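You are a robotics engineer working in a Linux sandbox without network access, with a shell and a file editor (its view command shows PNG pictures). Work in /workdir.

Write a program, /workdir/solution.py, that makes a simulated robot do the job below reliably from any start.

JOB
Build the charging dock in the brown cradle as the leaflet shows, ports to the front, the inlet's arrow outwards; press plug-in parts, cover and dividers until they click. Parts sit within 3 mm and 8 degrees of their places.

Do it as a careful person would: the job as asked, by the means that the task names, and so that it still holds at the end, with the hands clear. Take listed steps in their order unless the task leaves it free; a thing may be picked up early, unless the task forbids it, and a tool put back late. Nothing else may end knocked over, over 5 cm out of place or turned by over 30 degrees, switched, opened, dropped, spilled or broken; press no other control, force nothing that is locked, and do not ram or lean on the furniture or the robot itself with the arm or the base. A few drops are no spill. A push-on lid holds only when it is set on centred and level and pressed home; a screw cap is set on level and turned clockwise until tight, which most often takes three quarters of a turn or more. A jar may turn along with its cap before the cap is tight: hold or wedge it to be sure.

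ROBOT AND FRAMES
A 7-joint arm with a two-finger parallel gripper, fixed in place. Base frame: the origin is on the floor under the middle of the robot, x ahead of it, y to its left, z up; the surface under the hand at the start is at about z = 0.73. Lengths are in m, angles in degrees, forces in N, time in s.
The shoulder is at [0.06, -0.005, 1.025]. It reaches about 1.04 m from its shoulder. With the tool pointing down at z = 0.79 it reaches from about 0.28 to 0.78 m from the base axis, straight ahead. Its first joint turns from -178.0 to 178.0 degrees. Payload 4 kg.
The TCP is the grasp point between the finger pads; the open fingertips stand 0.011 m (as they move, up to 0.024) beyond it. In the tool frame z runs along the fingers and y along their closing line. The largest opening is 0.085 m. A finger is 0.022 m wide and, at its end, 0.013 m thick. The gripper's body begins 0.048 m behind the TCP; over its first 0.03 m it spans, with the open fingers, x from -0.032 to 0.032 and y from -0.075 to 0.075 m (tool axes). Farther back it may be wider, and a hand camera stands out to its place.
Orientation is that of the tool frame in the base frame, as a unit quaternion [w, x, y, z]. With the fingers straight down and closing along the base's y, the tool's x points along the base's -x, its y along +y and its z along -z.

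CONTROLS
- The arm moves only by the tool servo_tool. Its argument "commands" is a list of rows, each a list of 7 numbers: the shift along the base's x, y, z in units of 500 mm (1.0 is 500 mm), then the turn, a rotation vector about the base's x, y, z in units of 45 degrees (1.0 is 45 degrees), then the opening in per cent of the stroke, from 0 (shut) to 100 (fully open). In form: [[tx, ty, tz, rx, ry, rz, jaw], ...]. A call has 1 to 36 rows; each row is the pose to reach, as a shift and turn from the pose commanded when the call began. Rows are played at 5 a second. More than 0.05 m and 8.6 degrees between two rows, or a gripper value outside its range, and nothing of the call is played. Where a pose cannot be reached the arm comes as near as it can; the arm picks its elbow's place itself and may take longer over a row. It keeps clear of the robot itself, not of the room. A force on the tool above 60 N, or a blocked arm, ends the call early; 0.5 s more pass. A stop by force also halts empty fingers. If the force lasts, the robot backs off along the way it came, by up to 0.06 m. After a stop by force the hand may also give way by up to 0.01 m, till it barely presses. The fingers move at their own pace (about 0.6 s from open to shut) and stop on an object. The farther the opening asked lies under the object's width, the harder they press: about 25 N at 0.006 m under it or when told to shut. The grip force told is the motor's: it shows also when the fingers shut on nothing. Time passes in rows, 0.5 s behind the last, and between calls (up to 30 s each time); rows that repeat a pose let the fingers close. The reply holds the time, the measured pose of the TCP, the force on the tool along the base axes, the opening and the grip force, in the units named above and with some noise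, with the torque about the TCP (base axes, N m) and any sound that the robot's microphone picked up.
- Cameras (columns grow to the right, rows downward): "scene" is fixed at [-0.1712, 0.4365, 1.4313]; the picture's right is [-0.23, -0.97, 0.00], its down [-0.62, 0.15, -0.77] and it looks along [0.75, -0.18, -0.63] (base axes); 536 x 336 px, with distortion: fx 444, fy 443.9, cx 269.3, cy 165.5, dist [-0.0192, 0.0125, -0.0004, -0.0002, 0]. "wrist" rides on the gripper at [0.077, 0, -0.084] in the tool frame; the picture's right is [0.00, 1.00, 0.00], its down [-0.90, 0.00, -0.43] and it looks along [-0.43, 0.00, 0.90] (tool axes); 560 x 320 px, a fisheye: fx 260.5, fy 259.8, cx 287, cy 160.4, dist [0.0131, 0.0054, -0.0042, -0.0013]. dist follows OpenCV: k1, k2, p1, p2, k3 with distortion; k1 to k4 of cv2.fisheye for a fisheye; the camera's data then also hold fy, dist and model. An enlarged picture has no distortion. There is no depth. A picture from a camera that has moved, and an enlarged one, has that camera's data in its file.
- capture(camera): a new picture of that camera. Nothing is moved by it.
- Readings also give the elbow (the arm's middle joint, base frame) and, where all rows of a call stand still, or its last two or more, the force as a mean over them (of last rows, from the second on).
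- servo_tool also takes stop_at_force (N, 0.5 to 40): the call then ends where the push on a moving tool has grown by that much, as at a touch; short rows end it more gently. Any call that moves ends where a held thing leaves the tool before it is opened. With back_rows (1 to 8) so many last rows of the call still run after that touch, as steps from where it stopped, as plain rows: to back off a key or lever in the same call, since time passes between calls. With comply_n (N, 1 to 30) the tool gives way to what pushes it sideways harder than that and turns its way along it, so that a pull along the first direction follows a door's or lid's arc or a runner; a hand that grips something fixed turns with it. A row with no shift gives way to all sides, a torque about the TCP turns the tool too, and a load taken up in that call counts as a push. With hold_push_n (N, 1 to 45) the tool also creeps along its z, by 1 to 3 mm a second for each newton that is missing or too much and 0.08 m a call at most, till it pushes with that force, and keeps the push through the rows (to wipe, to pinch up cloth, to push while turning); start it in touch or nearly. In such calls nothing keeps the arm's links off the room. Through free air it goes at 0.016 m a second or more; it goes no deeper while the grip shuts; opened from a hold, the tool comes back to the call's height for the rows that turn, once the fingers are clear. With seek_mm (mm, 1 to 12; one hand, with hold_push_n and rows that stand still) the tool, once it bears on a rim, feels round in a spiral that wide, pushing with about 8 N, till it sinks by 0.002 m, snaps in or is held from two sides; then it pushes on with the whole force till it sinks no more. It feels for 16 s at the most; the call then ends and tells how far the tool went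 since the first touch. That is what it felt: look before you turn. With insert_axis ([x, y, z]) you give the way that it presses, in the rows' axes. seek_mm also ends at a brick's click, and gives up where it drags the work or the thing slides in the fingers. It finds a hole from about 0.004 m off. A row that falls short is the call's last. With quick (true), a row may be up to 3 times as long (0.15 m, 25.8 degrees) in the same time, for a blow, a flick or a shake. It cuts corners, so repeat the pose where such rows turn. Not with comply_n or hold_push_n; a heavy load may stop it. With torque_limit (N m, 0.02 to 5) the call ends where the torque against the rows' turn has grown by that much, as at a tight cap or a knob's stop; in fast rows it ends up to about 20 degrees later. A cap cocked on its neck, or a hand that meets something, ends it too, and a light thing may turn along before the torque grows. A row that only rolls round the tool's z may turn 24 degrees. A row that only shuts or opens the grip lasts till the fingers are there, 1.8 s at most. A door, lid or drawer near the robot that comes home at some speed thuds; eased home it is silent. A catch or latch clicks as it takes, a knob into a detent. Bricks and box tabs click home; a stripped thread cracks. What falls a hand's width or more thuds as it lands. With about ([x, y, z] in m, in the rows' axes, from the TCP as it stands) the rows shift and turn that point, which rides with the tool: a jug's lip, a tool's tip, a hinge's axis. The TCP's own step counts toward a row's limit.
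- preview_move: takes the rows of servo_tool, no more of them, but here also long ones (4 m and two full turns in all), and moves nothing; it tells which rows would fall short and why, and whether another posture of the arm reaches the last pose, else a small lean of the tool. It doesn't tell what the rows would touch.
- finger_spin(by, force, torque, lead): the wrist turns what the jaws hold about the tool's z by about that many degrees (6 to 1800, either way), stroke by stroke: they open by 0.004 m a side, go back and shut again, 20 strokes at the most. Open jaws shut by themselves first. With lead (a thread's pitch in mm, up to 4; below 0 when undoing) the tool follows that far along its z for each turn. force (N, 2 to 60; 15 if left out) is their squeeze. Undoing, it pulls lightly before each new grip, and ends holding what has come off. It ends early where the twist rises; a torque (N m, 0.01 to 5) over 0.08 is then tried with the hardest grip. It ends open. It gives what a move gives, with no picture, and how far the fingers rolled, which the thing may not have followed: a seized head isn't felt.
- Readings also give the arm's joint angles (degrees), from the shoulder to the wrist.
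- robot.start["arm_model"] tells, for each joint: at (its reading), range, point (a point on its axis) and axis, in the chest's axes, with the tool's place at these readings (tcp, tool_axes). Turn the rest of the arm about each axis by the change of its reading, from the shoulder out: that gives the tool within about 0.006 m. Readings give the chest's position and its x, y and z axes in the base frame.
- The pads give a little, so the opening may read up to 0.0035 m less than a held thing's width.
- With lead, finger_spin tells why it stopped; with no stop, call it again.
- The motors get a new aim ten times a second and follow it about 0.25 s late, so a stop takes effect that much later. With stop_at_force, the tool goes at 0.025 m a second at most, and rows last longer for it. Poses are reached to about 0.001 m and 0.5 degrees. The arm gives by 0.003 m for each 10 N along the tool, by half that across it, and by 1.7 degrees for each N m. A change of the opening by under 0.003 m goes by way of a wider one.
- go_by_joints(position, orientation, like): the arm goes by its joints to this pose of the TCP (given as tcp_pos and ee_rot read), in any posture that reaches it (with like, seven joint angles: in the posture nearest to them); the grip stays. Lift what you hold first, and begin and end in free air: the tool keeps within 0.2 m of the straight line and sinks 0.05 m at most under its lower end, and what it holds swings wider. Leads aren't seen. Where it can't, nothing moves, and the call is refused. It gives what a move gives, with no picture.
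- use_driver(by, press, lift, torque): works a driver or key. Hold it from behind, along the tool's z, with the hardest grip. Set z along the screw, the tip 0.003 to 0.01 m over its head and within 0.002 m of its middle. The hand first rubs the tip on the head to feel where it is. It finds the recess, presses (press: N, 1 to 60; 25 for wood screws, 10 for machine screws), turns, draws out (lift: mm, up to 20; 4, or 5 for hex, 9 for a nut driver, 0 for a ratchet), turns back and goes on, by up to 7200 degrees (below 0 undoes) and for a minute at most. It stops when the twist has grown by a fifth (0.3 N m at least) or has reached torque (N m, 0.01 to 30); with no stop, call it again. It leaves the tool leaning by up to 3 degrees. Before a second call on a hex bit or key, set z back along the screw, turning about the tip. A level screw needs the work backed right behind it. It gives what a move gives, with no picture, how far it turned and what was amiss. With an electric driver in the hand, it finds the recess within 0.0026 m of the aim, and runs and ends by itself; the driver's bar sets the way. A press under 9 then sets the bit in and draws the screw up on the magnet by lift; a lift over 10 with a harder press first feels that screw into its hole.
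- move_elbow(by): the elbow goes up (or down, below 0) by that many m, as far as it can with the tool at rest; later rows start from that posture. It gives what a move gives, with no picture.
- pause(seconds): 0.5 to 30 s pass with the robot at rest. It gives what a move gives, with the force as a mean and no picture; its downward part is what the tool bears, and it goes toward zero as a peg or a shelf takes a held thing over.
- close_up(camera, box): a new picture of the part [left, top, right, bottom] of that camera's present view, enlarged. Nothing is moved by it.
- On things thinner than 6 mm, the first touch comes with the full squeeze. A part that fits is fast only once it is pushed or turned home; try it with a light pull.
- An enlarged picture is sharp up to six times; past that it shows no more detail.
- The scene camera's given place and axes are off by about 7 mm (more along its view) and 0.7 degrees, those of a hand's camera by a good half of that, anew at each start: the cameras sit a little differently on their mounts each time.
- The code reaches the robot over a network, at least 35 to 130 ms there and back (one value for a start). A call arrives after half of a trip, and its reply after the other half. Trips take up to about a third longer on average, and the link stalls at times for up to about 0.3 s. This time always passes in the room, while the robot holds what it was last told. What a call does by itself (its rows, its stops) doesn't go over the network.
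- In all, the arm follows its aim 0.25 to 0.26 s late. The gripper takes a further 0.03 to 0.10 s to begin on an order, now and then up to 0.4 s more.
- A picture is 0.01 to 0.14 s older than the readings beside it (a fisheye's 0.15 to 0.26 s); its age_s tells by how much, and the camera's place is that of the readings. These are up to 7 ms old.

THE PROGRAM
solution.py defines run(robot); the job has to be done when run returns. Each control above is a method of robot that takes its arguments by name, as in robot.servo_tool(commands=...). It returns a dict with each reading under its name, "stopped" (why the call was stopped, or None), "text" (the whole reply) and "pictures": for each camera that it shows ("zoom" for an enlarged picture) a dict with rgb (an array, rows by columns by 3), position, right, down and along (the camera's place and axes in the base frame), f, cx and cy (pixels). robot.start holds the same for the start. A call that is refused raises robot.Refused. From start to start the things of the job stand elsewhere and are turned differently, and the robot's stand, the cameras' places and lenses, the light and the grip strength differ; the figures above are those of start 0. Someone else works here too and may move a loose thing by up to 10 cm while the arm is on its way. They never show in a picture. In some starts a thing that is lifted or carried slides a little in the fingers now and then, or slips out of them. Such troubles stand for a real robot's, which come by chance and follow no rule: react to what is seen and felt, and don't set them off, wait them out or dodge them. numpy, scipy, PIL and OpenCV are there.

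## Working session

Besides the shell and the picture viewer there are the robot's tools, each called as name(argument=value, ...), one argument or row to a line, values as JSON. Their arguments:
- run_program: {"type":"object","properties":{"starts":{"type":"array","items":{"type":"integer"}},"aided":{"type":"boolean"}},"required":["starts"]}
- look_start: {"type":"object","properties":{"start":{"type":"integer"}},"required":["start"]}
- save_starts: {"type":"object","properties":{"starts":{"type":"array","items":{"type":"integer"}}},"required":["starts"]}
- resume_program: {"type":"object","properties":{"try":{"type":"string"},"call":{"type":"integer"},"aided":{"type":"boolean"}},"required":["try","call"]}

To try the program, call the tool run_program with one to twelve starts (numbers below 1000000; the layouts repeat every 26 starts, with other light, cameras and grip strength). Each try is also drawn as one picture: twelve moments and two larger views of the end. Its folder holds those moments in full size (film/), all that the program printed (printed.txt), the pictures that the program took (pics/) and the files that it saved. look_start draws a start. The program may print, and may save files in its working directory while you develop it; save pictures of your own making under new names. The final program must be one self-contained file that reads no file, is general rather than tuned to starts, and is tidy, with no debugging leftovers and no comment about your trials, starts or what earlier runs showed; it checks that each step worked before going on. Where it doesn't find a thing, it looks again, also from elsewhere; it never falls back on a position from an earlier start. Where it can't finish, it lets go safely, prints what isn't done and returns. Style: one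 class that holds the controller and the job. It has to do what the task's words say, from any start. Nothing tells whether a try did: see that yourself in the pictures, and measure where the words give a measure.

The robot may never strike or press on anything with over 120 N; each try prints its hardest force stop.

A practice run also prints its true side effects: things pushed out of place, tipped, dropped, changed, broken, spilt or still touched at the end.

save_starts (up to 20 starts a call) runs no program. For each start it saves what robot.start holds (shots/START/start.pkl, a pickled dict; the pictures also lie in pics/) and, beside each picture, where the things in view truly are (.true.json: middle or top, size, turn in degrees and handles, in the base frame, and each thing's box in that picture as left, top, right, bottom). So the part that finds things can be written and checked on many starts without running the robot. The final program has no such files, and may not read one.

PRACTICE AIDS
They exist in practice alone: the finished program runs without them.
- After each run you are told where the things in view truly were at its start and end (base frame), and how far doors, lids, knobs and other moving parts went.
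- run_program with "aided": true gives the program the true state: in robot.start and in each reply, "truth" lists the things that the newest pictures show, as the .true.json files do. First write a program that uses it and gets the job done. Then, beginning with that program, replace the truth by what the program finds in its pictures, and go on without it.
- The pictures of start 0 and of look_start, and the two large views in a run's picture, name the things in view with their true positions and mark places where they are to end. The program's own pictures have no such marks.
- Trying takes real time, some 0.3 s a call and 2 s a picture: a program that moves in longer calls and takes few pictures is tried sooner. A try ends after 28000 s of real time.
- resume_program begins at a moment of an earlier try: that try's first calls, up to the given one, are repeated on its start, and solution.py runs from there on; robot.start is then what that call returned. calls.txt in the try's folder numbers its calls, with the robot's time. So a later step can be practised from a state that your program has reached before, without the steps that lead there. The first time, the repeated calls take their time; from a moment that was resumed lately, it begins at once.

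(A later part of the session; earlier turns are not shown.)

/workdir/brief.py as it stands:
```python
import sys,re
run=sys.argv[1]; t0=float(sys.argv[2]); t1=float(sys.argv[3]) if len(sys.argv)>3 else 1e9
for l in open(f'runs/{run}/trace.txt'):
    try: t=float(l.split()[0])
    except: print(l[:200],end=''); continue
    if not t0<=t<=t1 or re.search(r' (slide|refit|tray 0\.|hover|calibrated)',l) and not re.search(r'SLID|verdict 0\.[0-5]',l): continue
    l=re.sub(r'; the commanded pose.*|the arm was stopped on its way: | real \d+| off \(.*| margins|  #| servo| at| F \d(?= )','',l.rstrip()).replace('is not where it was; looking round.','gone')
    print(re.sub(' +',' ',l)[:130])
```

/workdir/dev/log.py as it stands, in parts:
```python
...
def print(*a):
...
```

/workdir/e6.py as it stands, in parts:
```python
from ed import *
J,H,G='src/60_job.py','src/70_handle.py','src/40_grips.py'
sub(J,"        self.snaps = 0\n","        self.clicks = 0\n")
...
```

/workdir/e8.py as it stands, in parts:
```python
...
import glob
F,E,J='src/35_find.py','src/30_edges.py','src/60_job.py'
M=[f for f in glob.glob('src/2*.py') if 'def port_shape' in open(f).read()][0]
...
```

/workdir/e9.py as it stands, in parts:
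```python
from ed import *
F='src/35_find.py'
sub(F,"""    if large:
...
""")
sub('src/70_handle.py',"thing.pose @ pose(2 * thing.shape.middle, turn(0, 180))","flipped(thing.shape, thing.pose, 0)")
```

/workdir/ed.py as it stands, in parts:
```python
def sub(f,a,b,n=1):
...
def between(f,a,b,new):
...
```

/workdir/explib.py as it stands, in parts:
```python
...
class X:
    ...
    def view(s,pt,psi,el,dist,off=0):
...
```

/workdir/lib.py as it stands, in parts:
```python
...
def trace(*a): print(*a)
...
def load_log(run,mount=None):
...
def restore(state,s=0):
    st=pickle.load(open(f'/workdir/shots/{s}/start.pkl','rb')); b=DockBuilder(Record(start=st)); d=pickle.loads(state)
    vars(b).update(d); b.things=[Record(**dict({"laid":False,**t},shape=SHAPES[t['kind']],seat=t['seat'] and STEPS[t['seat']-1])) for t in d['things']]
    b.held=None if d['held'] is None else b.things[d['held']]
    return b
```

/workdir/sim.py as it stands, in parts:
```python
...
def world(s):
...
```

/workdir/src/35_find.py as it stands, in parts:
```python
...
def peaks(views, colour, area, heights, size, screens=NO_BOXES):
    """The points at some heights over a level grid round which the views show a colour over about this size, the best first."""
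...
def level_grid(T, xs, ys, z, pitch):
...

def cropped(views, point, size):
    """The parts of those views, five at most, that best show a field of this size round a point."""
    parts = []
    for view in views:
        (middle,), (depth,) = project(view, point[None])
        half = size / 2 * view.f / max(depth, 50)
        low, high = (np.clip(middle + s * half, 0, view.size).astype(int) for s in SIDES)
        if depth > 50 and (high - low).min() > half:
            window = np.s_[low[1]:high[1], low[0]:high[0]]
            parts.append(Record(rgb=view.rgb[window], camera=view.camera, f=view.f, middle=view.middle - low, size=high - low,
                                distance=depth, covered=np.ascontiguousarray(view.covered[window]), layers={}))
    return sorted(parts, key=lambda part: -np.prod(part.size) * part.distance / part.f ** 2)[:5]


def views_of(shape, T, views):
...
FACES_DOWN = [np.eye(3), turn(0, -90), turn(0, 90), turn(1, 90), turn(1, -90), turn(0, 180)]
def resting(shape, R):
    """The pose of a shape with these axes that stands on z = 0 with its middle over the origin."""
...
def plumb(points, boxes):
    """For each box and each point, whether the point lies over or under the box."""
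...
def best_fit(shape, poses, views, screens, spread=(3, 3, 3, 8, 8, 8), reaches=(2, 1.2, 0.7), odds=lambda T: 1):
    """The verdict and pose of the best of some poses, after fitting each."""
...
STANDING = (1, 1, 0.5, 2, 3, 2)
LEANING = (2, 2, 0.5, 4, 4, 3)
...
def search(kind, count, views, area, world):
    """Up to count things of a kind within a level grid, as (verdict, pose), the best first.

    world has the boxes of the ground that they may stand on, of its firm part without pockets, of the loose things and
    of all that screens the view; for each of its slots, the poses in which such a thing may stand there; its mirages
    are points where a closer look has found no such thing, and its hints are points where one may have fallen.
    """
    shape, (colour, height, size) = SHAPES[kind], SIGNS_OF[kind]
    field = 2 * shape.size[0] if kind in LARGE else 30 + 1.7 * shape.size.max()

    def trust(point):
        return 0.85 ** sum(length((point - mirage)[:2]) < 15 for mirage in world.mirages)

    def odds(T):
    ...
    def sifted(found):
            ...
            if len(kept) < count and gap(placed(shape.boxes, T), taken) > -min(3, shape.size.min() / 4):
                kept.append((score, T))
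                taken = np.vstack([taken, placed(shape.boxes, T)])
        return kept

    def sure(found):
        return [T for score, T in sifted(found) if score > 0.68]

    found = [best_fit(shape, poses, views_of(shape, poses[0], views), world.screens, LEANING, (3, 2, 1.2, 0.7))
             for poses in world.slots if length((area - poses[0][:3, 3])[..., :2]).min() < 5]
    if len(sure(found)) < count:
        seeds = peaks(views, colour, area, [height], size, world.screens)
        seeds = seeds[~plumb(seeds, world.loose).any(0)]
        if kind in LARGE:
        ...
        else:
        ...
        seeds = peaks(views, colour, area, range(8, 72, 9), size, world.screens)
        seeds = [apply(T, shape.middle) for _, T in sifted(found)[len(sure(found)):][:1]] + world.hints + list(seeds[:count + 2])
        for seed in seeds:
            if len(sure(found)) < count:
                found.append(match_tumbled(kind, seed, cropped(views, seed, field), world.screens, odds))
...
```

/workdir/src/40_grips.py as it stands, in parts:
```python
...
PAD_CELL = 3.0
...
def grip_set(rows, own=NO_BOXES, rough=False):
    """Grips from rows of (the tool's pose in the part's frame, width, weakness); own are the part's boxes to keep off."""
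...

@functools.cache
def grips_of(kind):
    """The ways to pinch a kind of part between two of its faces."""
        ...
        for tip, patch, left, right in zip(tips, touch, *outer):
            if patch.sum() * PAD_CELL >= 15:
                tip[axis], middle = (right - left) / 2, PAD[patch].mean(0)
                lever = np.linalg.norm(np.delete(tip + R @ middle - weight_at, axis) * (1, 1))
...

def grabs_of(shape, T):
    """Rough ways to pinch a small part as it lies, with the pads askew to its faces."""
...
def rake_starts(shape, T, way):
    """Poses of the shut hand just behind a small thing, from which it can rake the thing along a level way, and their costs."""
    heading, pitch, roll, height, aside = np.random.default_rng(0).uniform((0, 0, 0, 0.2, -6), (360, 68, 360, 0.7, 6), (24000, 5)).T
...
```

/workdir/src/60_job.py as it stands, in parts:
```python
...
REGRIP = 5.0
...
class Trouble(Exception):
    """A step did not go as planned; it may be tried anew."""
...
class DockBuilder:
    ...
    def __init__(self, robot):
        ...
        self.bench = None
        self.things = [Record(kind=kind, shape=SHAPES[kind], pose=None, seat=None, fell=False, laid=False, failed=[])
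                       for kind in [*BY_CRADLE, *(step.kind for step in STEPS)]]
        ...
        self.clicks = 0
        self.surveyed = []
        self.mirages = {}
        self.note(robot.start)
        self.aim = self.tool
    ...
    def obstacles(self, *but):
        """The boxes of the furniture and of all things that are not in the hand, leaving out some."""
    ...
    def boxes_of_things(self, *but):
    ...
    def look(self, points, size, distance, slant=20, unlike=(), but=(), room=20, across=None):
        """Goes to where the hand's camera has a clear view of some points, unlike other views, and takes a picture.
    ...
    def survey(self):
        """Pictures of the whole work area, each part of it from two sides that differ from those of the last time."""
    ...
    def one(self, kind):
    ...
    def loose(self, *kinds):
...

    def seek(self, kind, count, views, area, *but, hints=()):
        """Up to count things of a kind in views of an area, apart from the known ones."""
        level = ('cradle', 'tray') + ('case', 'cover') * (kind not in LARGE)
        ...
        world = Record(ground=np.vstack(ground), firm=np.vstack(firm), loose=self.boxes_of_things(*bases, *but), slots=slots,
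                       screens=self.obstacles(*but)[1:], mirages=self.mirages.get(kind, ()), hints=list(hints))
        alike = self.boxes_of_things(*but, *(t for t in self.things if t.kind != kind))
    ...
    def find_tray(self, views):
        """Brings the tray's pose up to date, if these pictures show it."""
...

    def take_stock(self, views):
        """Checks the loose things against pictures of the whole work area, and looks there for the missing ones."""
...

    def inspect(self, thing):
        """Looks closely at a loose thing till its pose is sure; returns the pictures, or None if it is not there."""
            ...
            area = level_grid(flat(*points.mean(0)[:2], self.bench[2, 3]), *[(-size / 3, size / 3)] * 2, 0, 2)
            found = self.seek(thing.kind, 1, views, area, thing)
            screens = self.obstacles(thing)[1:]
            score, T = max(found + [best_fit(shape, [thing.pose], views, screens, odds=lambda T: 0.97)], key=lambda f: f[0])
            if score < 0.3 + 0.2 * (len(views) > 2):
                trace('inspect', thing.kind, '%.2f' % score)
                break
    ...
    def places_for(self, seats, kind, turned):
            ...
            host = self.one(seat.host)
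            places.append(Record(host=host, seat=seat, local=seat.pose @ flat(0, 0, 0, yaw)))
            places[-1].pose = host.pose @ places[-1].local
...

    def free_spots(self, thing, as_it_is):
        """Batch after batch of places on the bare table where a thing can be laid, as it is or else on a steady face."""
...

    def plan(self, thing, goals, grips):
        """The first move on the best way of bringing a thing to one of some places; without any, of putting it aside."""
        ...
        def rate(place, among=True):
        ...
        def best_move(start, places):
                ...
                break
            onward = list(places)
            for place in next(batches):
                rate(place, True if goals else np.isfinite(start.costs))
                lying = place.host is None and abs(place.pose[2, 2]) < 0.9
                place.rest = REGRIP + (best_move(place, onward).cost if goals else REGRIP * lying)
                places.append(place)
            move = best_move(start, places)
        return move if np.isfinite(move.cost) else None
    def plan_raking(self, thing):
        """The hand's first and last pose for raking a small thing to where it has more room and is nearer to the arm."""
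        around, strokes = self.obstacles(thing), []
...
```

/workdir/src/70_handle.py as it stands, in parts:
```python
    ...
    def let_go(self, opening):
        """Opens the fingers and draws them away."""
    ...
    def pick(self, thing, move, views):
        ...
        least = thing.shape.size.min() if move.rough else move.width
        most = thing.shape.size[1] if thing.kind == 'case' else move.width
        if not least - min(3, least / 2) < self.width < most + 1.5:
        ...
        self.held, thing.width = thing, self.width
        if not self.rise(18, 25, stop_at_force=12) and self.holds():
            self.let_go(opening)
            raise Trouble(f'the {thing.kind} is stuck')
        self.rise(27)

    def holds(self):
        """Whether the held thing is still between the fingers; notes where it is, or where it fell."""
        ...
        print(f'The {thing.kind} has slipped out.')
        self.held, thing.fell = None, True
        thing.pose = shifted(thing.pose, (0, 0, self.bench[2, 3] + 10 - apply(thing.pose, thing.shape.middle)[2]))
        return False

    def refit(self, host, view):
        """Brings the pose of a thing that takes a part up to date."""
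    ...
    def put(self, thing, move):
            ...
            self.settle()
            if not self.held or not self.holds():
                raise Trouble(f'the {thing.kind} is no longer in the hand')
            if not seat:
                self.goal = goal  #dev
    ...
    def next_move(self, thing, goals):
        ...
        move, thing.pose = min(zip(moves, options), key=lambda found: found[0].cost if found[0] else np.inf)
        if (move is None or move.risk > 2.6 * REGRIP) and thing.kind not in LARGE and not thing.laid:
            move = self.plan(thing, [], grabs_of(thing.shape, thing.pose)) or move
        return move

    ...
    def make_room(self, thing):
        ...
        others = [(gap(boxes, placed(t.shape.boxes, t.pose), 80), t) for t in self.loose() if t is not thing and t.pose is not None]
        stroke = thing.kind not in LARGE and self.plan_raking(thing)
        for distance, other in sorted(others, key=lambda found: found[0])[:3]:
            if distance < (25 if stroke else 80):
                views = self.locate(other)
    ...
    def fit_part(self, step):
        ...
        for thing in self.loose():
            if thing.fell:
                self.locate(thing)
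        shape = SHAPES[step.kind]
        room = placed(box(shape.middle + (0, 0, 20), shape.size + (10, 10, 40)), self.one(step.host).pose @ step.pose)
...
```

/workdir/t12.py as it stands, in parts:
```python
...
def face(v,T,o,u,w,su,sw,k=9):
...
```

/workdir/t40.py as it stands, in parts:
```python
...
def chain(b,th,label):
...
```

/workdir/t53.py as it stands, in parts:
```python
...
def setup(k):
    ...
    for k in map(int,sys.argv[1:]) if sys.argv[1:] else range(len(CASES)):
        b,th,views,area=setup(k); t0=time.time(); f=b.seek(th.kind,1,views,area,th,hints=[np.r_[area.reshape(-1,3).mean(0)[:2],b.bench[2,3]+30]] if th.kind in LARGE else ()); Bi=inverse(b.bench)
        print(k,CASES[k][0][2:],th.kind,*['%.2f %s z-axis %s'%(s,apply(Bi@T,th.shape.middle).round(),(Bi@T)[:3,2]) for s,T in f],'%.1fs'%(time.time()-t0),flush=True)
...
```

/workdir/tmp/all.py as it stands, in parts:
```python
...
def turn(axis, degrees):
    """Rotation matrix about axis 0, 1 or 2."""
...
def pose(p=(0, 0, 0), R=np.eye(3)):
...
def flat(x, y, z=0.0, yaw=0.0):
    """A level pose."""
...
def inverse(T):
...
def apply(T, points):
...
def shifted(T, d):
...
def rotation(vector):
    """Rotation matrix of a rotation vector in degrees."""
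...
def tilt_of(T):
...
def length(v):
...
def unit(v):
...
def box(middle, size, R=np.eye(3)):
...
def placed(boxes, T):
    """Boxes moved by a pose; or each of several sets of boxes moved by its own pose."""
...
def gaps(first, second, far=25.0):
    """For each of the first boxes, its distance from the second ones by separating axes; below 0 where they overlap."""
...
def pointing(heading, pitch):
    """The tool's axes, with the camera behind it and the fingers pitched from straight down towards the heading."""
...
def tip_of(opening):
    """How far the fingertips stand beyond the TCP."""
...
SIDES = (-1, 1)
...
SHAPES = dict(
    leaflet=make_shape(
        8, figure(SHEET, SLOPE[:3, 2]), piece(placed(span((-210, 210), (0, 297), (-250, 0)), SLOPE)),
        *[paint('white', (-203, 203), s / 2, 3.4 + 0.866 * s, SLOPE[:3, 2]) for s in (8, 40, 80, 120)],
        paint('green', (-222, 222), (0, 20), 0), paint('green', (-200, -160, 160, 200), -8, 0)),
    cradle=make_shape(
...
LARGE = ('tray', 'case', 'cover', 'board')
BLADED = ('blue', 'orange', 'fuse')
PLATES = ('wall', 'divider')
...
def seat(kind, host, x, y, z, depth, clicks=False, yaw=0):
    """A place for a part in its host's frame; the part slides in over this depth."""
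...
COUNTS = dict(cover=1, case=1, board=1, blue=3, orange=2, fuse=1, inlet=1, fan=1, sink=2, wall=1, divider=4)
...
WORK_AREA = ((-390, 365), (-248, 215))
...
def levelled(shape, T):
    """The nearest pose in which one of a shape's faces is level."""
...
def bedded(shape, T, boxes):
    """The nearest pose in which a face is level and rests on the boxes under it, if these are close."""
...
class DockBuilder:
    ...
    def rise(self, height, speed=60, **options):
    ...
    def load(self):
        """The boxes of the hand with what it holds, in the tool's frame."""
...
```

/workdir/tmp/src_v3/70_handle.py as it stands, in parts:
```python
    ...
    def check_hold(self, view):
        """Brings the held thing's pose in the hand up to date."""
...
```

View /workdir/tmp/a.png

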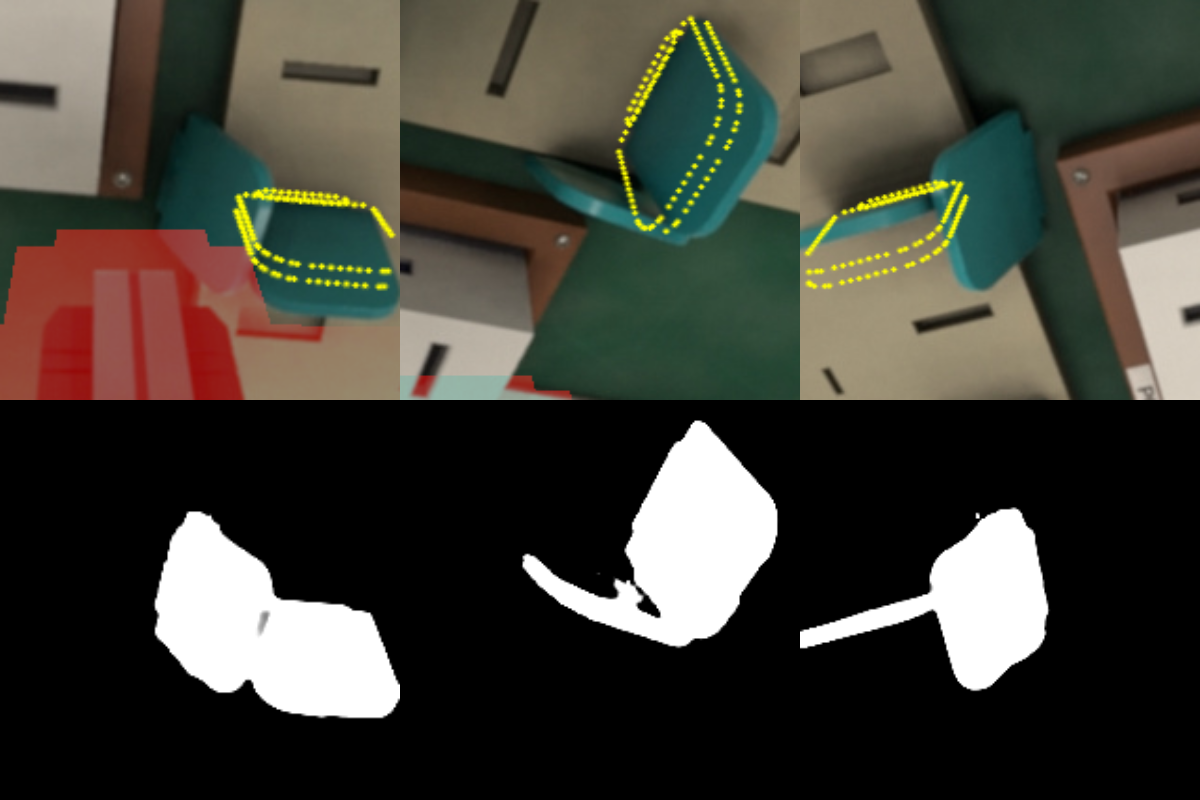

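```bash
cd /workdir; cat > e10.py <<'EOF'
from ed import *
F,J,H,G='src/35_find.py','src/60_job.py','src/70_handle.py','src/40_grips.py'
sub(J,"pose=None, seat=None, fell=False, laid=False, failed=[])","pose=None, last=None, seat=None, searches=0, laid=False, failed=[])")
sub(J,"        self.surveyed = []\n","        self.surveyed = []\n        self.searched = []\n")
sub(J,'''    def seek(self, kind, count, views, area, *but, hints=()):
        """Up to count things of a kind in views of an area, apart from the known ones."""''','''    def seek(self, kind, count, views, area, *but, guesses=()):
        """Up to count things of a kind in views of an area, apart from the known ones; guesses are poses that they may be near."""''')
sub(J,"mirages=self.mirages.get(kind, ()), hints=list(hints))","mirages=self.mirages.get(kind, ()), guesses=guesses)")
sub(F,"""are points where a closer look has found no such thing, and its hints are points where one may have fallen.""","""are points where a closer look has found no such thing, and its guesses are poses that one may be near.""")
sub(F,"""    found = [best_fit(shape, poses, views_of(shape, poses[0], views), world.screens, LEANING, (3, 2, 1.2, 0.7))
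             for poses in world.slots if length((area - poses[0][:3, 3])[..., :2]).min() < 5]
""","""    guesses = [T for T in world.guesses if within(area, apply(T, shape.middle))]
    found = [best_fit(shape, [T], views_of(shape, T, views), world.screens, odds=lambda T: 0.97) for T in guesses]
    found += [best_fit(shape, poses, views_of(shape, poses[0], views), world.screens, LEANING, (3, 2, 1.2, 0.7))
              for poses in world.slots if within(area, poses[0][:3, 3])]
""")
sub(F,"""        seeds = [apply(T, shape.middle) for _, T in sifted(found)[len(sure(found)):][:1]] + world.hints + list(seeds[:count + 2])
        for seed in seeds:
""","""        near = [T for _, T in sifted(found)[len(sure(found)):][:1]] + guesses
        for seed in [apply(T, shape.middle) for T in near] + list(seeds[:count + 2]):
""")
sub(F,"def cropped(",'''def within(area, point):
    return length((area - point)[..., :2]).min() < 5


def cropped(''')
between(J,"    def take_stock(","    def inspect(",'''    def take_stock(self, views, area=None):
        """Checks the loose things against pictures of the work area or a part of it, and looks there for the missing ones."""
        area, tray = level_grid(self.bench, *WORK_AREA, 0, 3) if area is None else area, self.one('tray')
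        if plumb(area[::8, ::8].reshape(-1, 3), placed(tray.shape.boxes, tray.pose)).sum() > 12:
            self.find_tray(views)
        for thing in self.loose():
            if thing.pose is not None and within(area, apply(thing.pose, thing.shape.middle)):
                near = views_of(thing.shape, thing.pose, views)
                if len(near) > 1:
                    score, thing.last = best_fit(thing.shape, [thing.pose], near, self.boxes_of_things(thing), STANDING)
                    thing.pose = thing.last if score > 0.66 else None
        for kind in COUNTS:
            missing = [thing for thing in self.loose(kind) if thing.pose is None]
            guesses = [thing.last for thing in missing if thing.last is not None]
            for score, T in self.seek(kind, len(missing), views, area, guesses=guesses) if missing else ():
                trace('found', kind, '%.2f' % score, apply(inverse(self.bench) @ T, SHAPES[kind].middle).round(), T[2, :3])
                if score > 0.47:
                    apart = [999 if thing.last is None else length((thing.last - T)[:3, 3]) for thing in missing]
                    missing.pop(int(np.argmin(apart))).pose = T

    def search_near(self, thing):
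        """Takes stock within a hand's length of where a thing was last."""
        x, y, _ = apply(inverse(self.bench) @ thing.last, thing.shape.middle)
        point, views = apply(self.bench, (*np.clip((x, y), *np.transpose(WORK_AREA) + [[60], [-60]]), 0)), []
        for slant in (10, 30, 30):
            views.append(self.look(point + (0, 0, 15), 330, 280, slant, views + self.searched, room=40))
        self.searched = [Record(camera=view.camera, tool=view.tool) for view in views[1:2]]
        reach = 130 + thing.shape.size.max() / 2
        self.take_stock(views, level_grid(flat(*point), *[(-reach, reach)] * 2, 0, 3))

    def locate(self, thing):
        """Makes sure of a loose thing's pose, searching farther and farther if it is gone; returns close pictures of it."""
        views = thing.pose is not None and self.inspect(thing)
        for wide in (False, True):
            if views:
                break
            if thing.pose is not None:
                print(f'The {thing.kind} is not where it was; looking round.')
                thing.pose, thing.last, thing.laid = None, thing.pose, False
            if wide:
                self.take_stock(self.survey())
            elif thing.last is not None:
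                self.search_near(thing)
            views = thing.pose is not None and self.inspect(thing)
        if not views:
            thing.pose = None
            raise Trouble(f'the {thing.kind} was not found')
        thing.searches = 0
        return views

''')
sub(J,"""            found = self.seek(thing.kind, 1, views, area, thing)
            screens = self.obstacles(thing)[1:]
            score, T = max(found + [best_fit(shape, [thing.pose], views, screens, odds=lambda T: 0.97)], key=lambda f: f[0])
""","""            screens = self.obstacles(thing)[1:]
            found = self.seek(thing.kind, 1, views, area, thing, guesses=[thing.pose])
            score, T = max(found + [best_fit(shape, [thing.pose], views, screens, odds=lambda T: 0.97)], key=lambda f: f[0])
""")
sub(F,"""    if len(sure(found)) < count:
        seeds = peaks(views, colour, area, [height], size, world.screens)""","""    if len(sure(found)) < count or guesses:
        seeds = peaks(views, colour, area, [height], size, world.screens)""")
sub(H,"""        self.held, thing.fell = None, True
        thing.pose = shifted(thing.pose, (0, 0, self.bench[2, 3] + 10 - apply(thing.pose, thing.shape.middle)[2]))
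""","""        thing.last = shifted(thing.pose, (0, 0, self.bench[2, 3] + 30 - apply(thing.pose, thing.shape.middle)[2]))
        self.held, thing.pose, thing.searches = None, None, 3
""")
sub(H,"""            if thing.fell:
                self.locate(thing)
""","""            if thing.searches:
                thing.searches -= 1
                self.locate(thing)
""")
# placements
between(J,"    def free_spots(","    def plan(",'''    def attitudes(self, thing, as_it_is):
        """The ways up in which a thing may be let go on the table, each with whether it will stay so."""
        R = thing.pose[:3, :3]
        steady = FACES_DOWN[3:5] if thing.kind in PLATES else FACES_DOWN[thing.kind in BLADED:]
        steady = np.unique([max(steady, key=lambda U: U[2] @ R[2])] + steady[:thing.kind not in LARGE + PLATES], axis=0)
        unsteady = [R] * as_it_is + ([pointing(0, 0) @ thing.in_hand[:3, :3]] if as_it_is and thing is self.held else [])
        if thing.kind in PLATES and abs(R[2, 0]) < 0.8:
            hinge, lean = unit(np.cross(R[:, 0], (0, 0, 1))), np.degrees(np.arcsin(R[2, 0]))
            unsteady = unsteady[1:] + [rotation((35 * side - lean) * hinge) @ R for side in SIDES]
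        return [(U, True) for U in steady if not as_it_is] + [(U, False) for U in unsteady]

    def free_spots(self, thing, as_it_is):
        """Batch after batch of places on the bare table where a thing can be laid, as it is or else on a steady face."""
        shape, others = thing.shape, self.obstacles(thing)[1:]
        grid = level_grid(self.bench, (-335, 320), (-205, 150), 0, 10).reshape(-1, 3)
        for radius, first_yaw in ((540, 0), (660, 22), (600, 11), (450, 34)):
            awkward, places = np.abs(length((grid - self.arm.shoulder)[:, :2]) - radius) / 60, []
            awkward += np.maximum(-150 - apply(inverse(self.bench), grid)[:, 1], 0) / 30
            fresh = np.ones(len(grid), bool)
            for (R, steady), yaw in itertools.product(self.attitudes(thing, as_it_is), range(first_yaw, 360, 45)):
                T = flat(0, 0, 0, yaw) @ resting(shape, R)
                room = gaps(placed(box(shape.middle, shape.size), T) + np.pad(grid, ((0, 0), (0, 12))), others, 50)
                best = np.argmax(room / 6 - awkward)
                if room[best] > 10:
                    places.append(Record(host=None, seat=None, pose=shifted(T, grid[best]), steady=steady))
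                    fresh &= length(grid - grid[best]) > 60
            grid = grid[fresh] if fresh.any() else grid
            yield places

''')
sub(J,"local=seat.pose @ flat(0, 0, 0, yaw)))","local=seat.pose @ flat(0, 0, 0, yaw), steady=True))")
sub(J,"""                rate(place, True if goals else np.isfinite(start.costs))
                lying = place.host is None and abs(place.pose[2, 2]) < 0.9
                place.rest = REGRIP + (best_move(place, onward).cost if goals else REGRIP * lying)
                places.append(place)
""","""                rate(place, True if goals and place.steady else np.isfinite(start.costs))
                if goals and place.steady:
                    place.rest = REGRIP + best_move(place, onward).cost
                else:
                    place.rest = REGRIP * (10 if goals else 3 if not place.steady else 1 + (abs(place.pose[2, 2]) < 0.9))
                places.append(place)
""")
sub(J,"            onward = list(places)\n","            onward = [place for place in places if place.steady]\n")
sub(G,"            if patch.sum() * PAD_CELL >= 15:\n","            if patch.sum() * PAD_CELL >= 15 and not (kind == 'divider' and 10 < left + right < 40):\n")
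sub('t53.py',"hints=[np.r_[area.reshape(-1,3).mean(0)[:2],b.bench[2,3]+30]]","guesses=[flat(*area.reshape(-1,3).mean(0)[:2],b.bench[2,3]+12)]")
sub('lib.py','dict({"laid":False,**t}','dict({"laid":False,"last":None,"searches":0,**t}')
EOF
python3 e10.py; grep -n "thing.pose" src/70_handle.py | sed -n 1,60p | cut -c1-170; cat t40.py | head -40
```

```text
8:        view = self.snap(apply(thing.pose, shape.middle), 60 + shape.size.max())
9:        score, T = best_fit(shape, [thing.pose], [view], screens, (1, 1, 0.5, 1, 1, 3))
10:        trace('hover', thing.kind, 'verdict %.2f' % score, 'change', differ(thing.pose, T, at=shape.middle), 'view', view.number)
11:        if score < 0.45 or np.linalg.norm(apply(T, shape.middle) - apply(thing.pose, shape.middle)) > 2:
13:        T = fit(shape, thing.pose, views + [view], screens, (1.2, 0.7))
16:        thing.pose = T
30:        self.travel(hovering(thing.pose @ move.grip), [thing.pose @ move.grip])
33:        goal, grazing = thing.pose @ move.grip, lies_flat(thing.kind, thing.pose)
61:        thing.pose = self.tool @ thing.in_hand
65:        thing.last = shifted(thing.pose, (0, 0, self.bench[2, 3] + 30 - apply(thing.pose, thing.shape.middle)[2]))
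66:        self.held, thing.pose, thing.searches = None, None, 3
160:            self.refit(place.host, self.snap(apply(thing.pose, thing.shape.middle) - (0, 0, 15), 130))
173:        thing.pose, thing.laid = place.pose, not seat
178:        middle = apply(thing.pose, shape.middle)
182:            score, T = best_fit(shape, [thing.pose], views, screens, (1, 1, 0.05, 0.1, 0.1, 1.5))
183:            trace('after', thing.kind, differ(thing.pose, T), '%.2f %.2f lead %.2f' % (support(shape, T, views, screens), score, lead(thing.kind, T, views, screens)),
185:            near = np.linalg.norm(T[:3, 3] - thing.pose[:3, 3]) < 2.5 and angle_between(T, thing.pose) < 5
188:                thing.pose = T if thing.kind in LARGE else thing.pose
192:            views.append(self.look(apply(thing.pose, shape.hull), size, 200, 20, views, [thing]))
197:        tools = np.array([thing.pose @ pose((0, 0, thing.shape.size[2] + 1), pointing(*o)) @ flat(0, 0, -tip_of(0)) for o in options])
226:              'tilts %.0f %.0f' % tuple(180 - tilt_of(T @ move.grip) for T in (thing.pose, move.place.pose)))
248:        if lies_flat(thing.kind, thing.pose):
249:            thing.pose = bedded(thing.shape, thing.pose, self.obstacles(thing))
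250:        options = [thing.pose]
251:        if thing.kind == 'wall' and thing.pose[2, 2] < 0.7:
252:            options.append(flipped(thing.shape, thing.pose, 0))
255:            thing.pose = T
257:        move, thing.pose = min(zip(moves, options), key=lambda found: found[0].cost if found[0] else np.inf)
259:            move = self.plan(thing, [], grabs_of(thing.shape, thing.pose)) or move
269:            thing.pose = shifted(thing.pose, (self.tool[:3, 3] - start[:3, 3]) * (1, 1, 0))
278:        boxes = placed(thing.shape.boxes, thing.pose)
296:            if any(np.abs(apply(thing.pose, thing.shape.hull) - apply(g.pose, thing.shape.hull)).max() < 1.5 for g in goals):
317:            if thing.kind != step.kind and thing.pose is not None and gap(placed(thing.shape.boxes, thing.pose), room) < 0:
321:            if thing.pose is None:
323:            boxes = placed(thing.shape.boxes, thing.pose)
324:            return len(thing.failed) + tilt_of(thing.pose) / 90 - gap(boxes, self.obstacles(thing, self.one('tray'))[1:]) / 25 - 9 * (gap(boxes, room, 40) < 40)
from lib import *
def chain(b,th,label):
    step=[x for x in STEPS if x.kind==th.kind and not any(t.seat is x for t in b.things)][0]; Bi=inverse(b.bench); out=[]
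    th.failed=[]
    for k in range(5):
        t0=time.time(); m=b.next_move(th,b.places_for([step],th.kind,th.kind in EITHER_WAY))
        if m is None:
            s=b.plan_raking(th); out.append('None; rake %s'%(s and (apply(Bi,s[0][:3,3]).round(),apply(Bi,s[1][:3,3]).round(),s[0][:3,2].round(2)),))
            if s: th.pose=shifted(th.pose,s[1][:3,3]-s[0][:3,3]); th.laid=False; continue
            break
        out.append('%s%s c%.1f w%.0f t%.0f/%.0f m%s %.0fs'%('rough '*m.rough,m.place.seat and m.place.seat.host,m.cost,m.width,*(180-tilt_of(T@m.grip) for T in (th.pose,m.place.pose)),np.array(m.margins),time.time()-t0))
        th.pose=m.place.pose; th.laid=m.place.seat is None
        if m.place.seat is step: break
    print(label,' > '.join(out),flush=True)
def state(run,n):
    s=int(run.split('start')[1]); l=load_log(run).views.L[n]; return restore(l['state'],s),l
if __name__=='__main__':
  for run,n,kind in (('023_start7',76,'fuse'),('023_start10',94,'blue')):
    b,l=state(run,n)
    th=min([t for t in b.loose(kind) if t.pose is not None],key=lambda t:np.linalg.norm(apply(t.pose,t.shape.middle)-l['point']))
    chain(b,th,run+kind)
  rng=np.random.default_rng(0)
  for run,n,kind in (('023_start11',200,'divider'),('023_start9',30,'wall'),('023_start7',30,'wall'),('023_start4',190,'divider')):
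    for k in range(4):
        b,l=state(run,n); th=b.loose(kind)[0]; b.held=None
        while True:
            x,y=rng.uniform(-300,250),rng.uniform(-200,40); z=14*(abs(x+110)<145 and abs(y+125)<30)
            th.pose=b.bench@flat(x,y,z,rng.uniform(0,360))@resting(th.shape,FACES_DOWN[3+k%2])
            if gap(placed(th.shape.boxes,shifted(th.pose,(0,0,1))),b.obstacles(th))>0.5: break
        chain(b,th,'%s %s %.0f %.0f %.0f:'%(run[4:],kind,x,y,z))
```

```bash
cd /workdir; cat > e11.py <<'EOF'
from ed import *
H='src/70_handle.py'
sub(H,"""        if not self.rise(18, 25, stop_at_force=12) and self.holds():
            self.let_go(opening)
            raise Trouble(f'the {thing.kind} is stuck')
        self.rise(27)
""","""        if not self.rise(18, 25, stop_at_force=12) and self.holds():
            self.let_go(opening)
            raise Trouble(f'the {thing.kind} is stuck')
        self.rise(27)
        self.check_hold(thing)
""")
sub(H,"""            if not self.held or not self.holds():
                raise Trouble(f'the {thing.kind} is no longer in the hand')
""","""            self.check_hold(thing)
""")
sub(H,"""    def refit(self, host, view):""","""    def check_hold(self, thing):
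        if not self.held or not self.holds():
            raise Trouble(f'the {thing.kind} is no longer in the hand')

    def refit(self, host, view):""")
sub('t40.py',"        if m.place.seat is step: break","        if not m.place.steady and th.kind in PLATES and abs(th.pose[2,0])<0.8:\n            out[-1]='TIP '+out[-1]; th.pose=bedded(th.shape,shifted(levelled(th.shape,pose(th.pose[:3,3],rotation(30*np.sign(th.pose[2,0])*unit(np.cross(th.pose[:3,0],(0,0,1))))@th.pose[:3,:3])),(0,0,0)),b.obstacles(th)); th.pose[2,3]=b.bench[2,3]+th.shape.size[0]/2\n        if m.place.seat is step: break")
EOF
python3 e11.py; cat > t58.py <<'EOF'
from t40 import *
import t53
for k in (0,2,4,6,9,11,12,13,14,16,17,19):
    b,th,views,area=t53.setup(k); b.held=None; b.searched=[]
    f=b.seek(th.kind,1,views,area,th,guesses=[flat(*area.reshape(-1,3).mean(0)[:2],b.bench[2,3]+12)] if th.kind in LARGE else ()); th.pose=f[0][1]; th.laid=False
    chain(b,th,'%d %s'%(k,th.kind))
for roll in (90,180):
    b,th,views,area=t53.setup(6); b.held=None; th.laid=False
    th.pose=b.bench@flat(150,-100,0,30)@resting(th.shape,turn(0,roll)); chain(b,th,'roll %d'%roll)
EOF
python3 t58.py
```

```text
0 divider tray c19.7 w46 t45/45 m[1.7 3. ] 9s > cover c1.6 w5 t0/0 m[6. 6.] 2s
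2 divider cover c2.6 w5 t19/15 m[6. 6.] 2s
4 divider cover c1.4 w5 t7/0 m[6. 6.] 2s
6 divider cover c1.5 w5 t0/0 m[6. 6.] 2s
9 case None; rake (array([-133., -134.,   51.]), array([-175.,  -92.,   51.]), array([ 0.07,  0.04, -1.  ])) > None; rake (array([-138.,  -12.,   35.]), array([-208.,  -12.,   35.]), array([-0.05, -0.03, -1.  ])) > None; rake (array([-222.,  -67.,   45.]), array([-239.,  -57.,   45.]), array([-0.06,  0.05, -1.  ])) > None; rake None
11 cover None; rake (array([121., -57.,  46.]), array([101., -57.,  46.]), array([ 0.07,  0.12, -0.99])) > None; rake None
12 cover None; rake (array([-91., -40.,  53.]), array([-71., -40.,  53.]), array([-0.16, -0.08, -0.98])) > case c4.8 w58 t37/15 m[6. 6.] 1s
13 cover case c2.1 w58 t26/0 m[6. 6.] 0s
14 orange None c34.6 w14 t8/30 m[6. 6.] 27s > None c26.4 w18 t45/45 m[6. 6.] 17s > tray c15.0 w18 t30/60 m[3. 6.] 7s > board c3.2 w14 t0/0 m[6. 3.] 1s
16 wall case c2.9 w3 t26/0 m[3. 6.] 4s
17 wall rough None c22.1 w49 t18/18 m[3. 3.] 48s > case c8.0 w46 t60/15 m[3. 6.] 25s
19 fan case c2.0 w10 t4/0 m[6. 6.] 4s
roll 90 cover c7.7 w5 t45/45 m[6. 6.] 1s
roll 180 None c31.8 w46 t60/30 m[6. 6.] 23s > tray c16.0 w46 t15/75 m[6. 6.] 7s > cover c1.5 w5 t0/0 m[6. 6.] 2s
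```

```bash
cd /workdir; cat > e12.py <<'EOF'
from ed import *
J,H,G='src/60_job.py','src/70_handle.py','src/40_grips.py'
sub(G,"@functools.cache\ndef hand_round(",'''def grabs_across(shape):
    """Rough ways to pinch a large part across its length, by two edges if need be."""
    rows, section = [], shape.hull * (0, 1, 1)
    for roll, heading, pitch in itertools.product(range(-150, 151, 6), (0, 180), (-25, 0, 25)):
        R = turn(0, roll) @ pointing(heading, pitch)
        _, across, depth = (section @ R).T
        ends = [depth[side * across > (side * across).max() - 1.5].min() for side in SIDES]
        width, skew = np.ptp(across), abs((roll + 45) % 90 - 45)
        middle = R @ (shape.middle @ R[:, 0], across.min() + width / 2, max(ends) - tip_of(width))
        if np.ptp(ends) < 26:
            rows += [(pose(middle + beyond * R[:, 2] + (x, 0, 0), R), width, skew / 8 + abs(x) / 12 + 12 / beyond)
                     for beyond in (4, 8) for x in (0, -20, 20, -40, 40)]
    return grip_set(rows, rough=True)


@functools.cache
def hand_round(''')
sub(J,"""        if thing.kind in PLATES and abs(R[2, 0]) < 0.8:
""","""        if thing.kind in LARGE and as_it_is:
            hinge, lean = unit(np.cross(R[:, 2], (0, 0, 1))), tilt_of(thing.pose)
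            unsteady = [rotation(max(lean - left, 0) * hinge) @ R for left in (0, 20, 38)]
        if thing.kind in PLATES and abs(R[2, 0]) < 0.8:
""")
sub(H,"""        if (move is None or move.risk > 2.6 * REGRIP) and thing.kind not in LARGE and not thing.laid:
            move = self.plan(thing, [], grabs_of(thing.shape, thing.pose)) or move
""","""        if thing.kind in LARGE and move is None and tilt_of(thing.pose) > 8:
            move = self.plan(thing, [], grabs_across(thing.shape))
        if thing.kind not in LARGE and (move is None or move.risk > 2.6 * REGRIP) and not thing.laid:
            move = self.plan(thing, [], grabs_of(thing.shape, thing.pose)) or move
""")
sub(H,"most = thing.shape.size[1] if thing.kind == 'case' else move.width","most = max(move.width, thing.shape.size[1] * (thing.kind == 'case'))")
sub(H,"stroke = thing.kind not in LARGE and self.plan_raking(thing)","stroke = self.plan_raking(thing)")
sub(H,"if distance < (25 if stroke else 80):","if distance < (25 if stroke and thing.kind not in LARGE else 80):")
sub(J,'raking a small thing to where','raking a thing to where')
sub(G,'just behind a small thing,','just behind a thing,')
sub('t40.py',"        if m.place.seat is step: break","        if not m.place.steady and th.kind in LARGE: out[-1]='left %.0f '%tilt_of(th.pose)+out[-1]; break\n        if m.place.seat is step: break")
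EOF
python3 e12.py; cat > t58.py <<'EOF'
from t40 import *
import t53
for k in (9,11,12):
    b,th,views,area=t53.setup(k); b.held=None; b.searched=[]
    f=b.seek(th.kind,1,views,area,th,guesses=[flat(*area.reshape(-1,3).mean(0)[:2],b.bench[2,3]+12)] if th.kind in LARGE else ()); th.pose=f[0][1]; th.laid=False
    chain(b,th,'%d %s'%(k,th.kind))
for k,roll in ((11,90),(11,-90),(9,90),(18,90),(18,-70),(18,180)):
    b,th,views,area=t53.setup(k); b.held=None; th.laid=False
    th.pose=b.bench@flat(180,-100,0,50)@resting(th.shape,turn(0,roll)); chain(b,th,'%s roll %d'%(th.kind,roll))
EOF
python3 t58.py
```

```text
9 case left 20 rough None c22.4 w59 t24/2 m[3. 6.] 4s
11 cover left 38 rough None c26.0 w63 t9/16 m[3. 3.] 5s
12 cover left 0 rough None c22.4 w58 t41/25 m[3. 6.] 5s
cover roll 90 left 38 rough None c19.5 w36 t0/52 m[6. 6.] 3s
cover roll -90 left 38 rough None c19.4 w36 t0/52 m[6. 6.] 3s
case roll 90 left 38 rough None c19.4 w18 t0/52 m[6. 6.] 3s
board roll 90 left 38 rough None c21.2 w18 t0/52 m[6. 6.] 4s
board roll -70 left 38 rough None c33.6 w43 t22/10 m[1.7 1.7] 6s
board roll 180 None; rake (array([260., -72.,  31.]), array([173., -95.,  31.]), array([-0.05,  0.04, -1.  ])) > None; rake (array([ 97., -56.,  39.]), array([ 97., -96.,  39.]), array([-0.3 ,  0.62, -0.73])) > None; rake None
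```

```bash
cd /workdir; cat > t59.py <<'EOF'
# regression of the first stock-taking: t59.py RUN...
from lib import *
import lib
lib.trace=lambda *a: log.append(a)
for run in sys.argv[1:]:
    L=load_log(run).views.L; n=[i for i,l in enumerate(L) if l['size']<250 and i>12][0]
    if 'state' not in L[n]: continue
    b=restore(L[n]['state'],int(run.split('start')[1])%26); d=load_log(run,L[n]['mount']); views=d.views[:13]; log=[]
    old=[(t.kind,t.pose) for t in b.loose()]
    for t in b.loose(): t.pose=None
    b.mirages={}; t0=time.time(); b.take_stock(views); out=[]
    for t in b.loose():
        if t.pose is None: out.append(t.kind+' missing'); continue
        e=min(np.abs(np.sort(apply(t.pose,t.shape.hull),0)-np.sort(apply(T,t.shape.hull),0)).max() for k,T in old if k==t.kind and T is not None)
        if e>2.5: out.append('%s off %.0f'%(t.kind,e))
    print(run,'n',n,'%.0fs'%(time.time()-t0),out,'low',[(a[1],a[2]) for a in log if a[0]=='found' and float(a[2])<0.68],flush=True)
EOF
(python3 t59.py 024_start1 024_start14 024_start15 024_start16 024_start17 023_start6 023_start7 023_start8 > tmp/r1.txt 2>&1 &  python3 t59.py 024_start18 024_start19 024_start4 024_start9 024_start10 023_start11 023_start13 022_start12 > tmp/r2.txt 2>&1; wait); cat tmp/r1.txt tmp/r2.txt
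```

```text
Still running in the background as job /tmp/bash_jobs.1000/eca79b79f7d8 (pid 7486).
```

```bash
cd /workdir; python3 brief.py 017_start2 0 | tail -40; python3 brief.py 014_start2 0 | tail -30
```

```text
 985 [390.5 362. 772.5] [1.0, -0.5, 0.4] [0.05, 0.0, 0.01] 26.0
 985 [('blue p', [0.392, 0.364, 0.75], 135.0, 5), ('teal d', [0.469, 0.356, 0.765], -45.0, 0), ('teal d', [0.503, 0.323, 0.765], -
 986 [389.6 361.9 772. ] [-2.3, -1.0, 1.0] [0.41, -0.32, 0.03] 15.4
 988 [390.2 362.9 779. ] [-1.0, 0.7, -1.3] [0.29, -0.19, 0.19] 15.4
 988 [('blue p', [0.391, 0.364, 0.753], 136.0, 4), ('teal d', [0.469, 0.356, 0.766], -45.0, 1), ('teal d', [0.502, 0.323, 0.767], 
 988 4 stop12 False w 14.2 touch
 989 [389.7 362.7 782. ] [-2.1, 0.8, 0.4] [0.05, 0.05, 0.05] 14.200000000000001
 989 [('blue p', [0.393, 0.367, 0.751], 136.0, 5), ('teal d', [0.47, 0.359, 0.765], -45.0, 1), ('teal d', [0.504, 0.326, 0.765], -
 989 5 stop12 False w 14.2 touch
 990 [389.3 363.2 782. ] [-2.1, -0.2, -1.9] [0.32, -0.59, 0.23] 14.200000000000001
 990 [('blue p', [0.392, 0.366, 0.751], 136.0, 5), ('teal d', [0.469, 0.359, 0.765], -44.0, 0), ('teal d', [0.503, 0.325, 0.765], 
1773 found blue 0.86 [321. 417. 738.]
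1773 found orange 0.62 [926. 135. 742.]
1773 found divider 0.52 [961. 203. 756.]
1773 found divider 0.18 [423. 172. 757.]
1773 found divider 0.16 [306. 319. 757.]
1773 found divider 0.14 [389. 228. 757.]
1773 !! Trouble: the divider was not found
1773 === step 8 blue call 810
1813 inspect blue 0.89 lead 0.29
1826 inspect orange 0.92 lead 0.12
1826 plan orange > tray cost 6.4 w 18.0 [6. 6.] tilts 1 0
1846 gripped orange width 18.0 for 18.0
1857 hold orange 0.58 -> 0.76 (-0.1 -0.0 -0.0 | -0.0 0.8 0.0) view 159 true [-0.1 -0.3 0.2] tilt 1
1864 put orange (-0.3 -0.5 -5.1 | -0.1 0.0 -0.0)
1878 inspect blue 0.91 lead 0.27
1892 inspect orange 0.89 lead 0.20
1892 plan orange > None cost 21.9 w 18.0 [1.7 6. ] tilts 36 45
1910 gripped orange width 18.1 for 18.0
1933 872 stop3 [ 0.1 0.2 -0.3] w 18.1 touch
1935 put orange (0.2 -0.4 -0.1 | -0.2 -0.3 -0.2)
1953 inspect blue 0.89 lead 0.27
1953 !! Trouble: there is no way to grip the blue
1953 === step 8 blue call 882
1970 inspect blue 0.87 lead 0.28
1970 !! Trouble: there is no way to grip the blue
1970 === step 8 blue call 889
1990 inspect blue 0.89 lead 0.26
1990 !! Trouble: there is no way to grip the blue
2004 !! Not fitted: blue, orange, blue, blue, orange, cover, divider, divider, divider, divider
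2004 end
```

```bash
cd /workdir; cat tmp/r1.txt tmp/r2.txt; grep -n -E "blue|rouble" runs/014_start2/trace.txt | head -30 | cut -c1-150; python3 - <<'EOF'
import json
for x in json.load(open('/workdir/shots/2/pics/000_scene.true.json'))['things']:
    print(x['name'],x['centre'],x.get('yaw'),x.get('tilt'))
EOF
```

```text
024_start1 n 13 120s ['fan off 630', 'inlet off 4', 'sink off 269'] low [('inlet', '0.57'), ('fan', '0.53'), ('sink', '0.62')]
024_start14 n 13 68s [] low []
024_start15 n 13 74s ['fan off 195'] low [('sink', '0.64')]
024_start16 n 13 67s [] low []
024_start17 n 13 70s [] low []
023_start6 n 13 88s [] low [('sink', '0.55')]
023_start7 n 13 78s [] low []
023_start8 n 13 70s ['blue off 8'] low []
024_start18 n 13 93s ['sink off 3'] low [('sink', '0.58')]
024_start19 n 13 73s [] low [('sink', '0.67'), ('sink', '0.61')]
024_start4 n 13 94s ['sink off 6'] low [('blue', '0.63')]
024_start9 n 13 88s ['sink off 3'] low [('sink', '0.65'), ('sink', '0.65')]
024_start10 n 13 94s ['blue off 9'] low [('orange', '0.60')]
Traceback (most recent call last):
  File "/workdir/t59.py", line 14, in <module>
    e=min(np.abs(np.sort(apply(t.pose,t.shape.hull),0)-np.sort(apply(T,t.shape.hull),0)).max() for k,T in old if k==t.kind and T is not None)
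ValueError: min() iterable argument is empty
6:  68 found blue 0.89 [392. 364. 751.]
7:  68 found blue 0.84 [602. 179. 738.]
8:  68 found blue 0.74 [582. 372. 745.]
39: 406 inspect blue 0.81 lead 0.12
40: 406 plan blue > None  cost 12.3 w 18.0 margins [3. 6.] tilts 13 0
41: 416 hover blue verdict 0.80 change (-0.2 0.4 0.0 | -0.2 0.0 0.1) view 45
42: 422 gripped blue width 18.0 for 18.0 off (-0.6 1.0 0.1 | 0.1 -0.4 0.3)
44: 436 put blue (0.1 -0.2 0.5 | -0.1 0.1 0.0)
62: 537 !! Trouble: there is no clear way for the arm
136: 958 === step 8 blue call 455 real 1531
137: 974 inspect blue 0.87 lead 0.11
138: 974 plan blue > board  cost 3.5 w 14.0 margins [6. 6.] tilts 6 0
139: 988 hover blue verdict 0.89 change (-0.1 0.4 0.0 | 0.7 0.7 -1.6) view 91
141: 994 gripped blue width 0.3 for 14.0 off (0.4 -0.7 -4.5 | 0.4 -0.5 0.1)
142: 998 !! Trouble: the fingers did not close well on the blue
143: 998 === step 8 blue call 474 real 1603
144:1010 inspect blue 0.84 lead 0.11
145:1010 plan blue > None  cost 20.0 w 18.0 margins [6. 6.] tilts 1 0
146:1032 hover blue verdict 0.83 change (-0.0 0.3 0.0 | -0.9 -0.8 0.5) view 94
147:1038 gripped blue width 18.0 for 18.0 off (0.1 -0.2 -0.2 | -0.3 -0.1 -0.1)
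149:1052 put blue (-0.5 -0.6 -0.1 | -0.1 0.2 0.0)
150:1063 inspect blue 0.90 lead 0.14
151:1063 plan blue > tray  cost 13.6 w 18.0 margins [3. 6.] tilts 59 30
152:1084 hover blue verdict 0.93 change (-0.3 -0.4 0.4 | 0.5 -0.1 0.7) view 97
153:1090 gripped blue width 17.8 for 18.0 off (-0.4 -0.6 -0.7 | 0.2 -0.1 -0.3)
154:1103 hold blue 0.72 -> 0.79 (0.1 0.0 0.0 | 0.1 -0.7 -0.1) view 98 true [-0.2 -0.3 -0.1] tilt 0
156:1110 put blue (-0.1 -0.2 -5.0 | 0.0 -0.1 0.1)
157:1127 inspect blue 0.90 lead 0.21
158:1127 plan blue > None rough cost 25.5 w 30.1 margins [1.7 1.7] tilts 20 20
159:1145 hover blue verdict 0.88 change (0.1 0.2 0.0 | -0.7 0.0 0.4) view 101
dock case [0.45, 0.528, 0.738] -49.0 0
main board [0.842, 0.175, 0.739] 39.0 0
mains inlet [0.334, 0.519, 0.743] -179.0 0
insulating wall [0.403, 0.423, 0.751] -45.0 0
small fan [0.274, 0.452, 0.745] -102.0 0
fuse carrier [0.599, 0.397, 0.751] 45.0 1
heat sink [0.279, 0.507, 0.743] 167.0 0
heat sink [0.467, 0.208, 0.743] -91.0 0
blue port module [0.392, 0.364, 0.751] 135.0 4
orange port module [0.388, 0.265, 0.743] 110.0 1
blue port module [0.601, 0.179, 0.738] 62.0 90
blue port module [0.582, 0.372, 0.745] 167.0 78
orange port module [0.542, 0.129, 0.743] -165.0 1
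dock cover [0.684, 0.081, 0.748] 107.0 0
teal divider [0.47, 0.356, 0.765] -45.0 0
teal divider [0.503, 0.323, 0.765] -45.0 0
```

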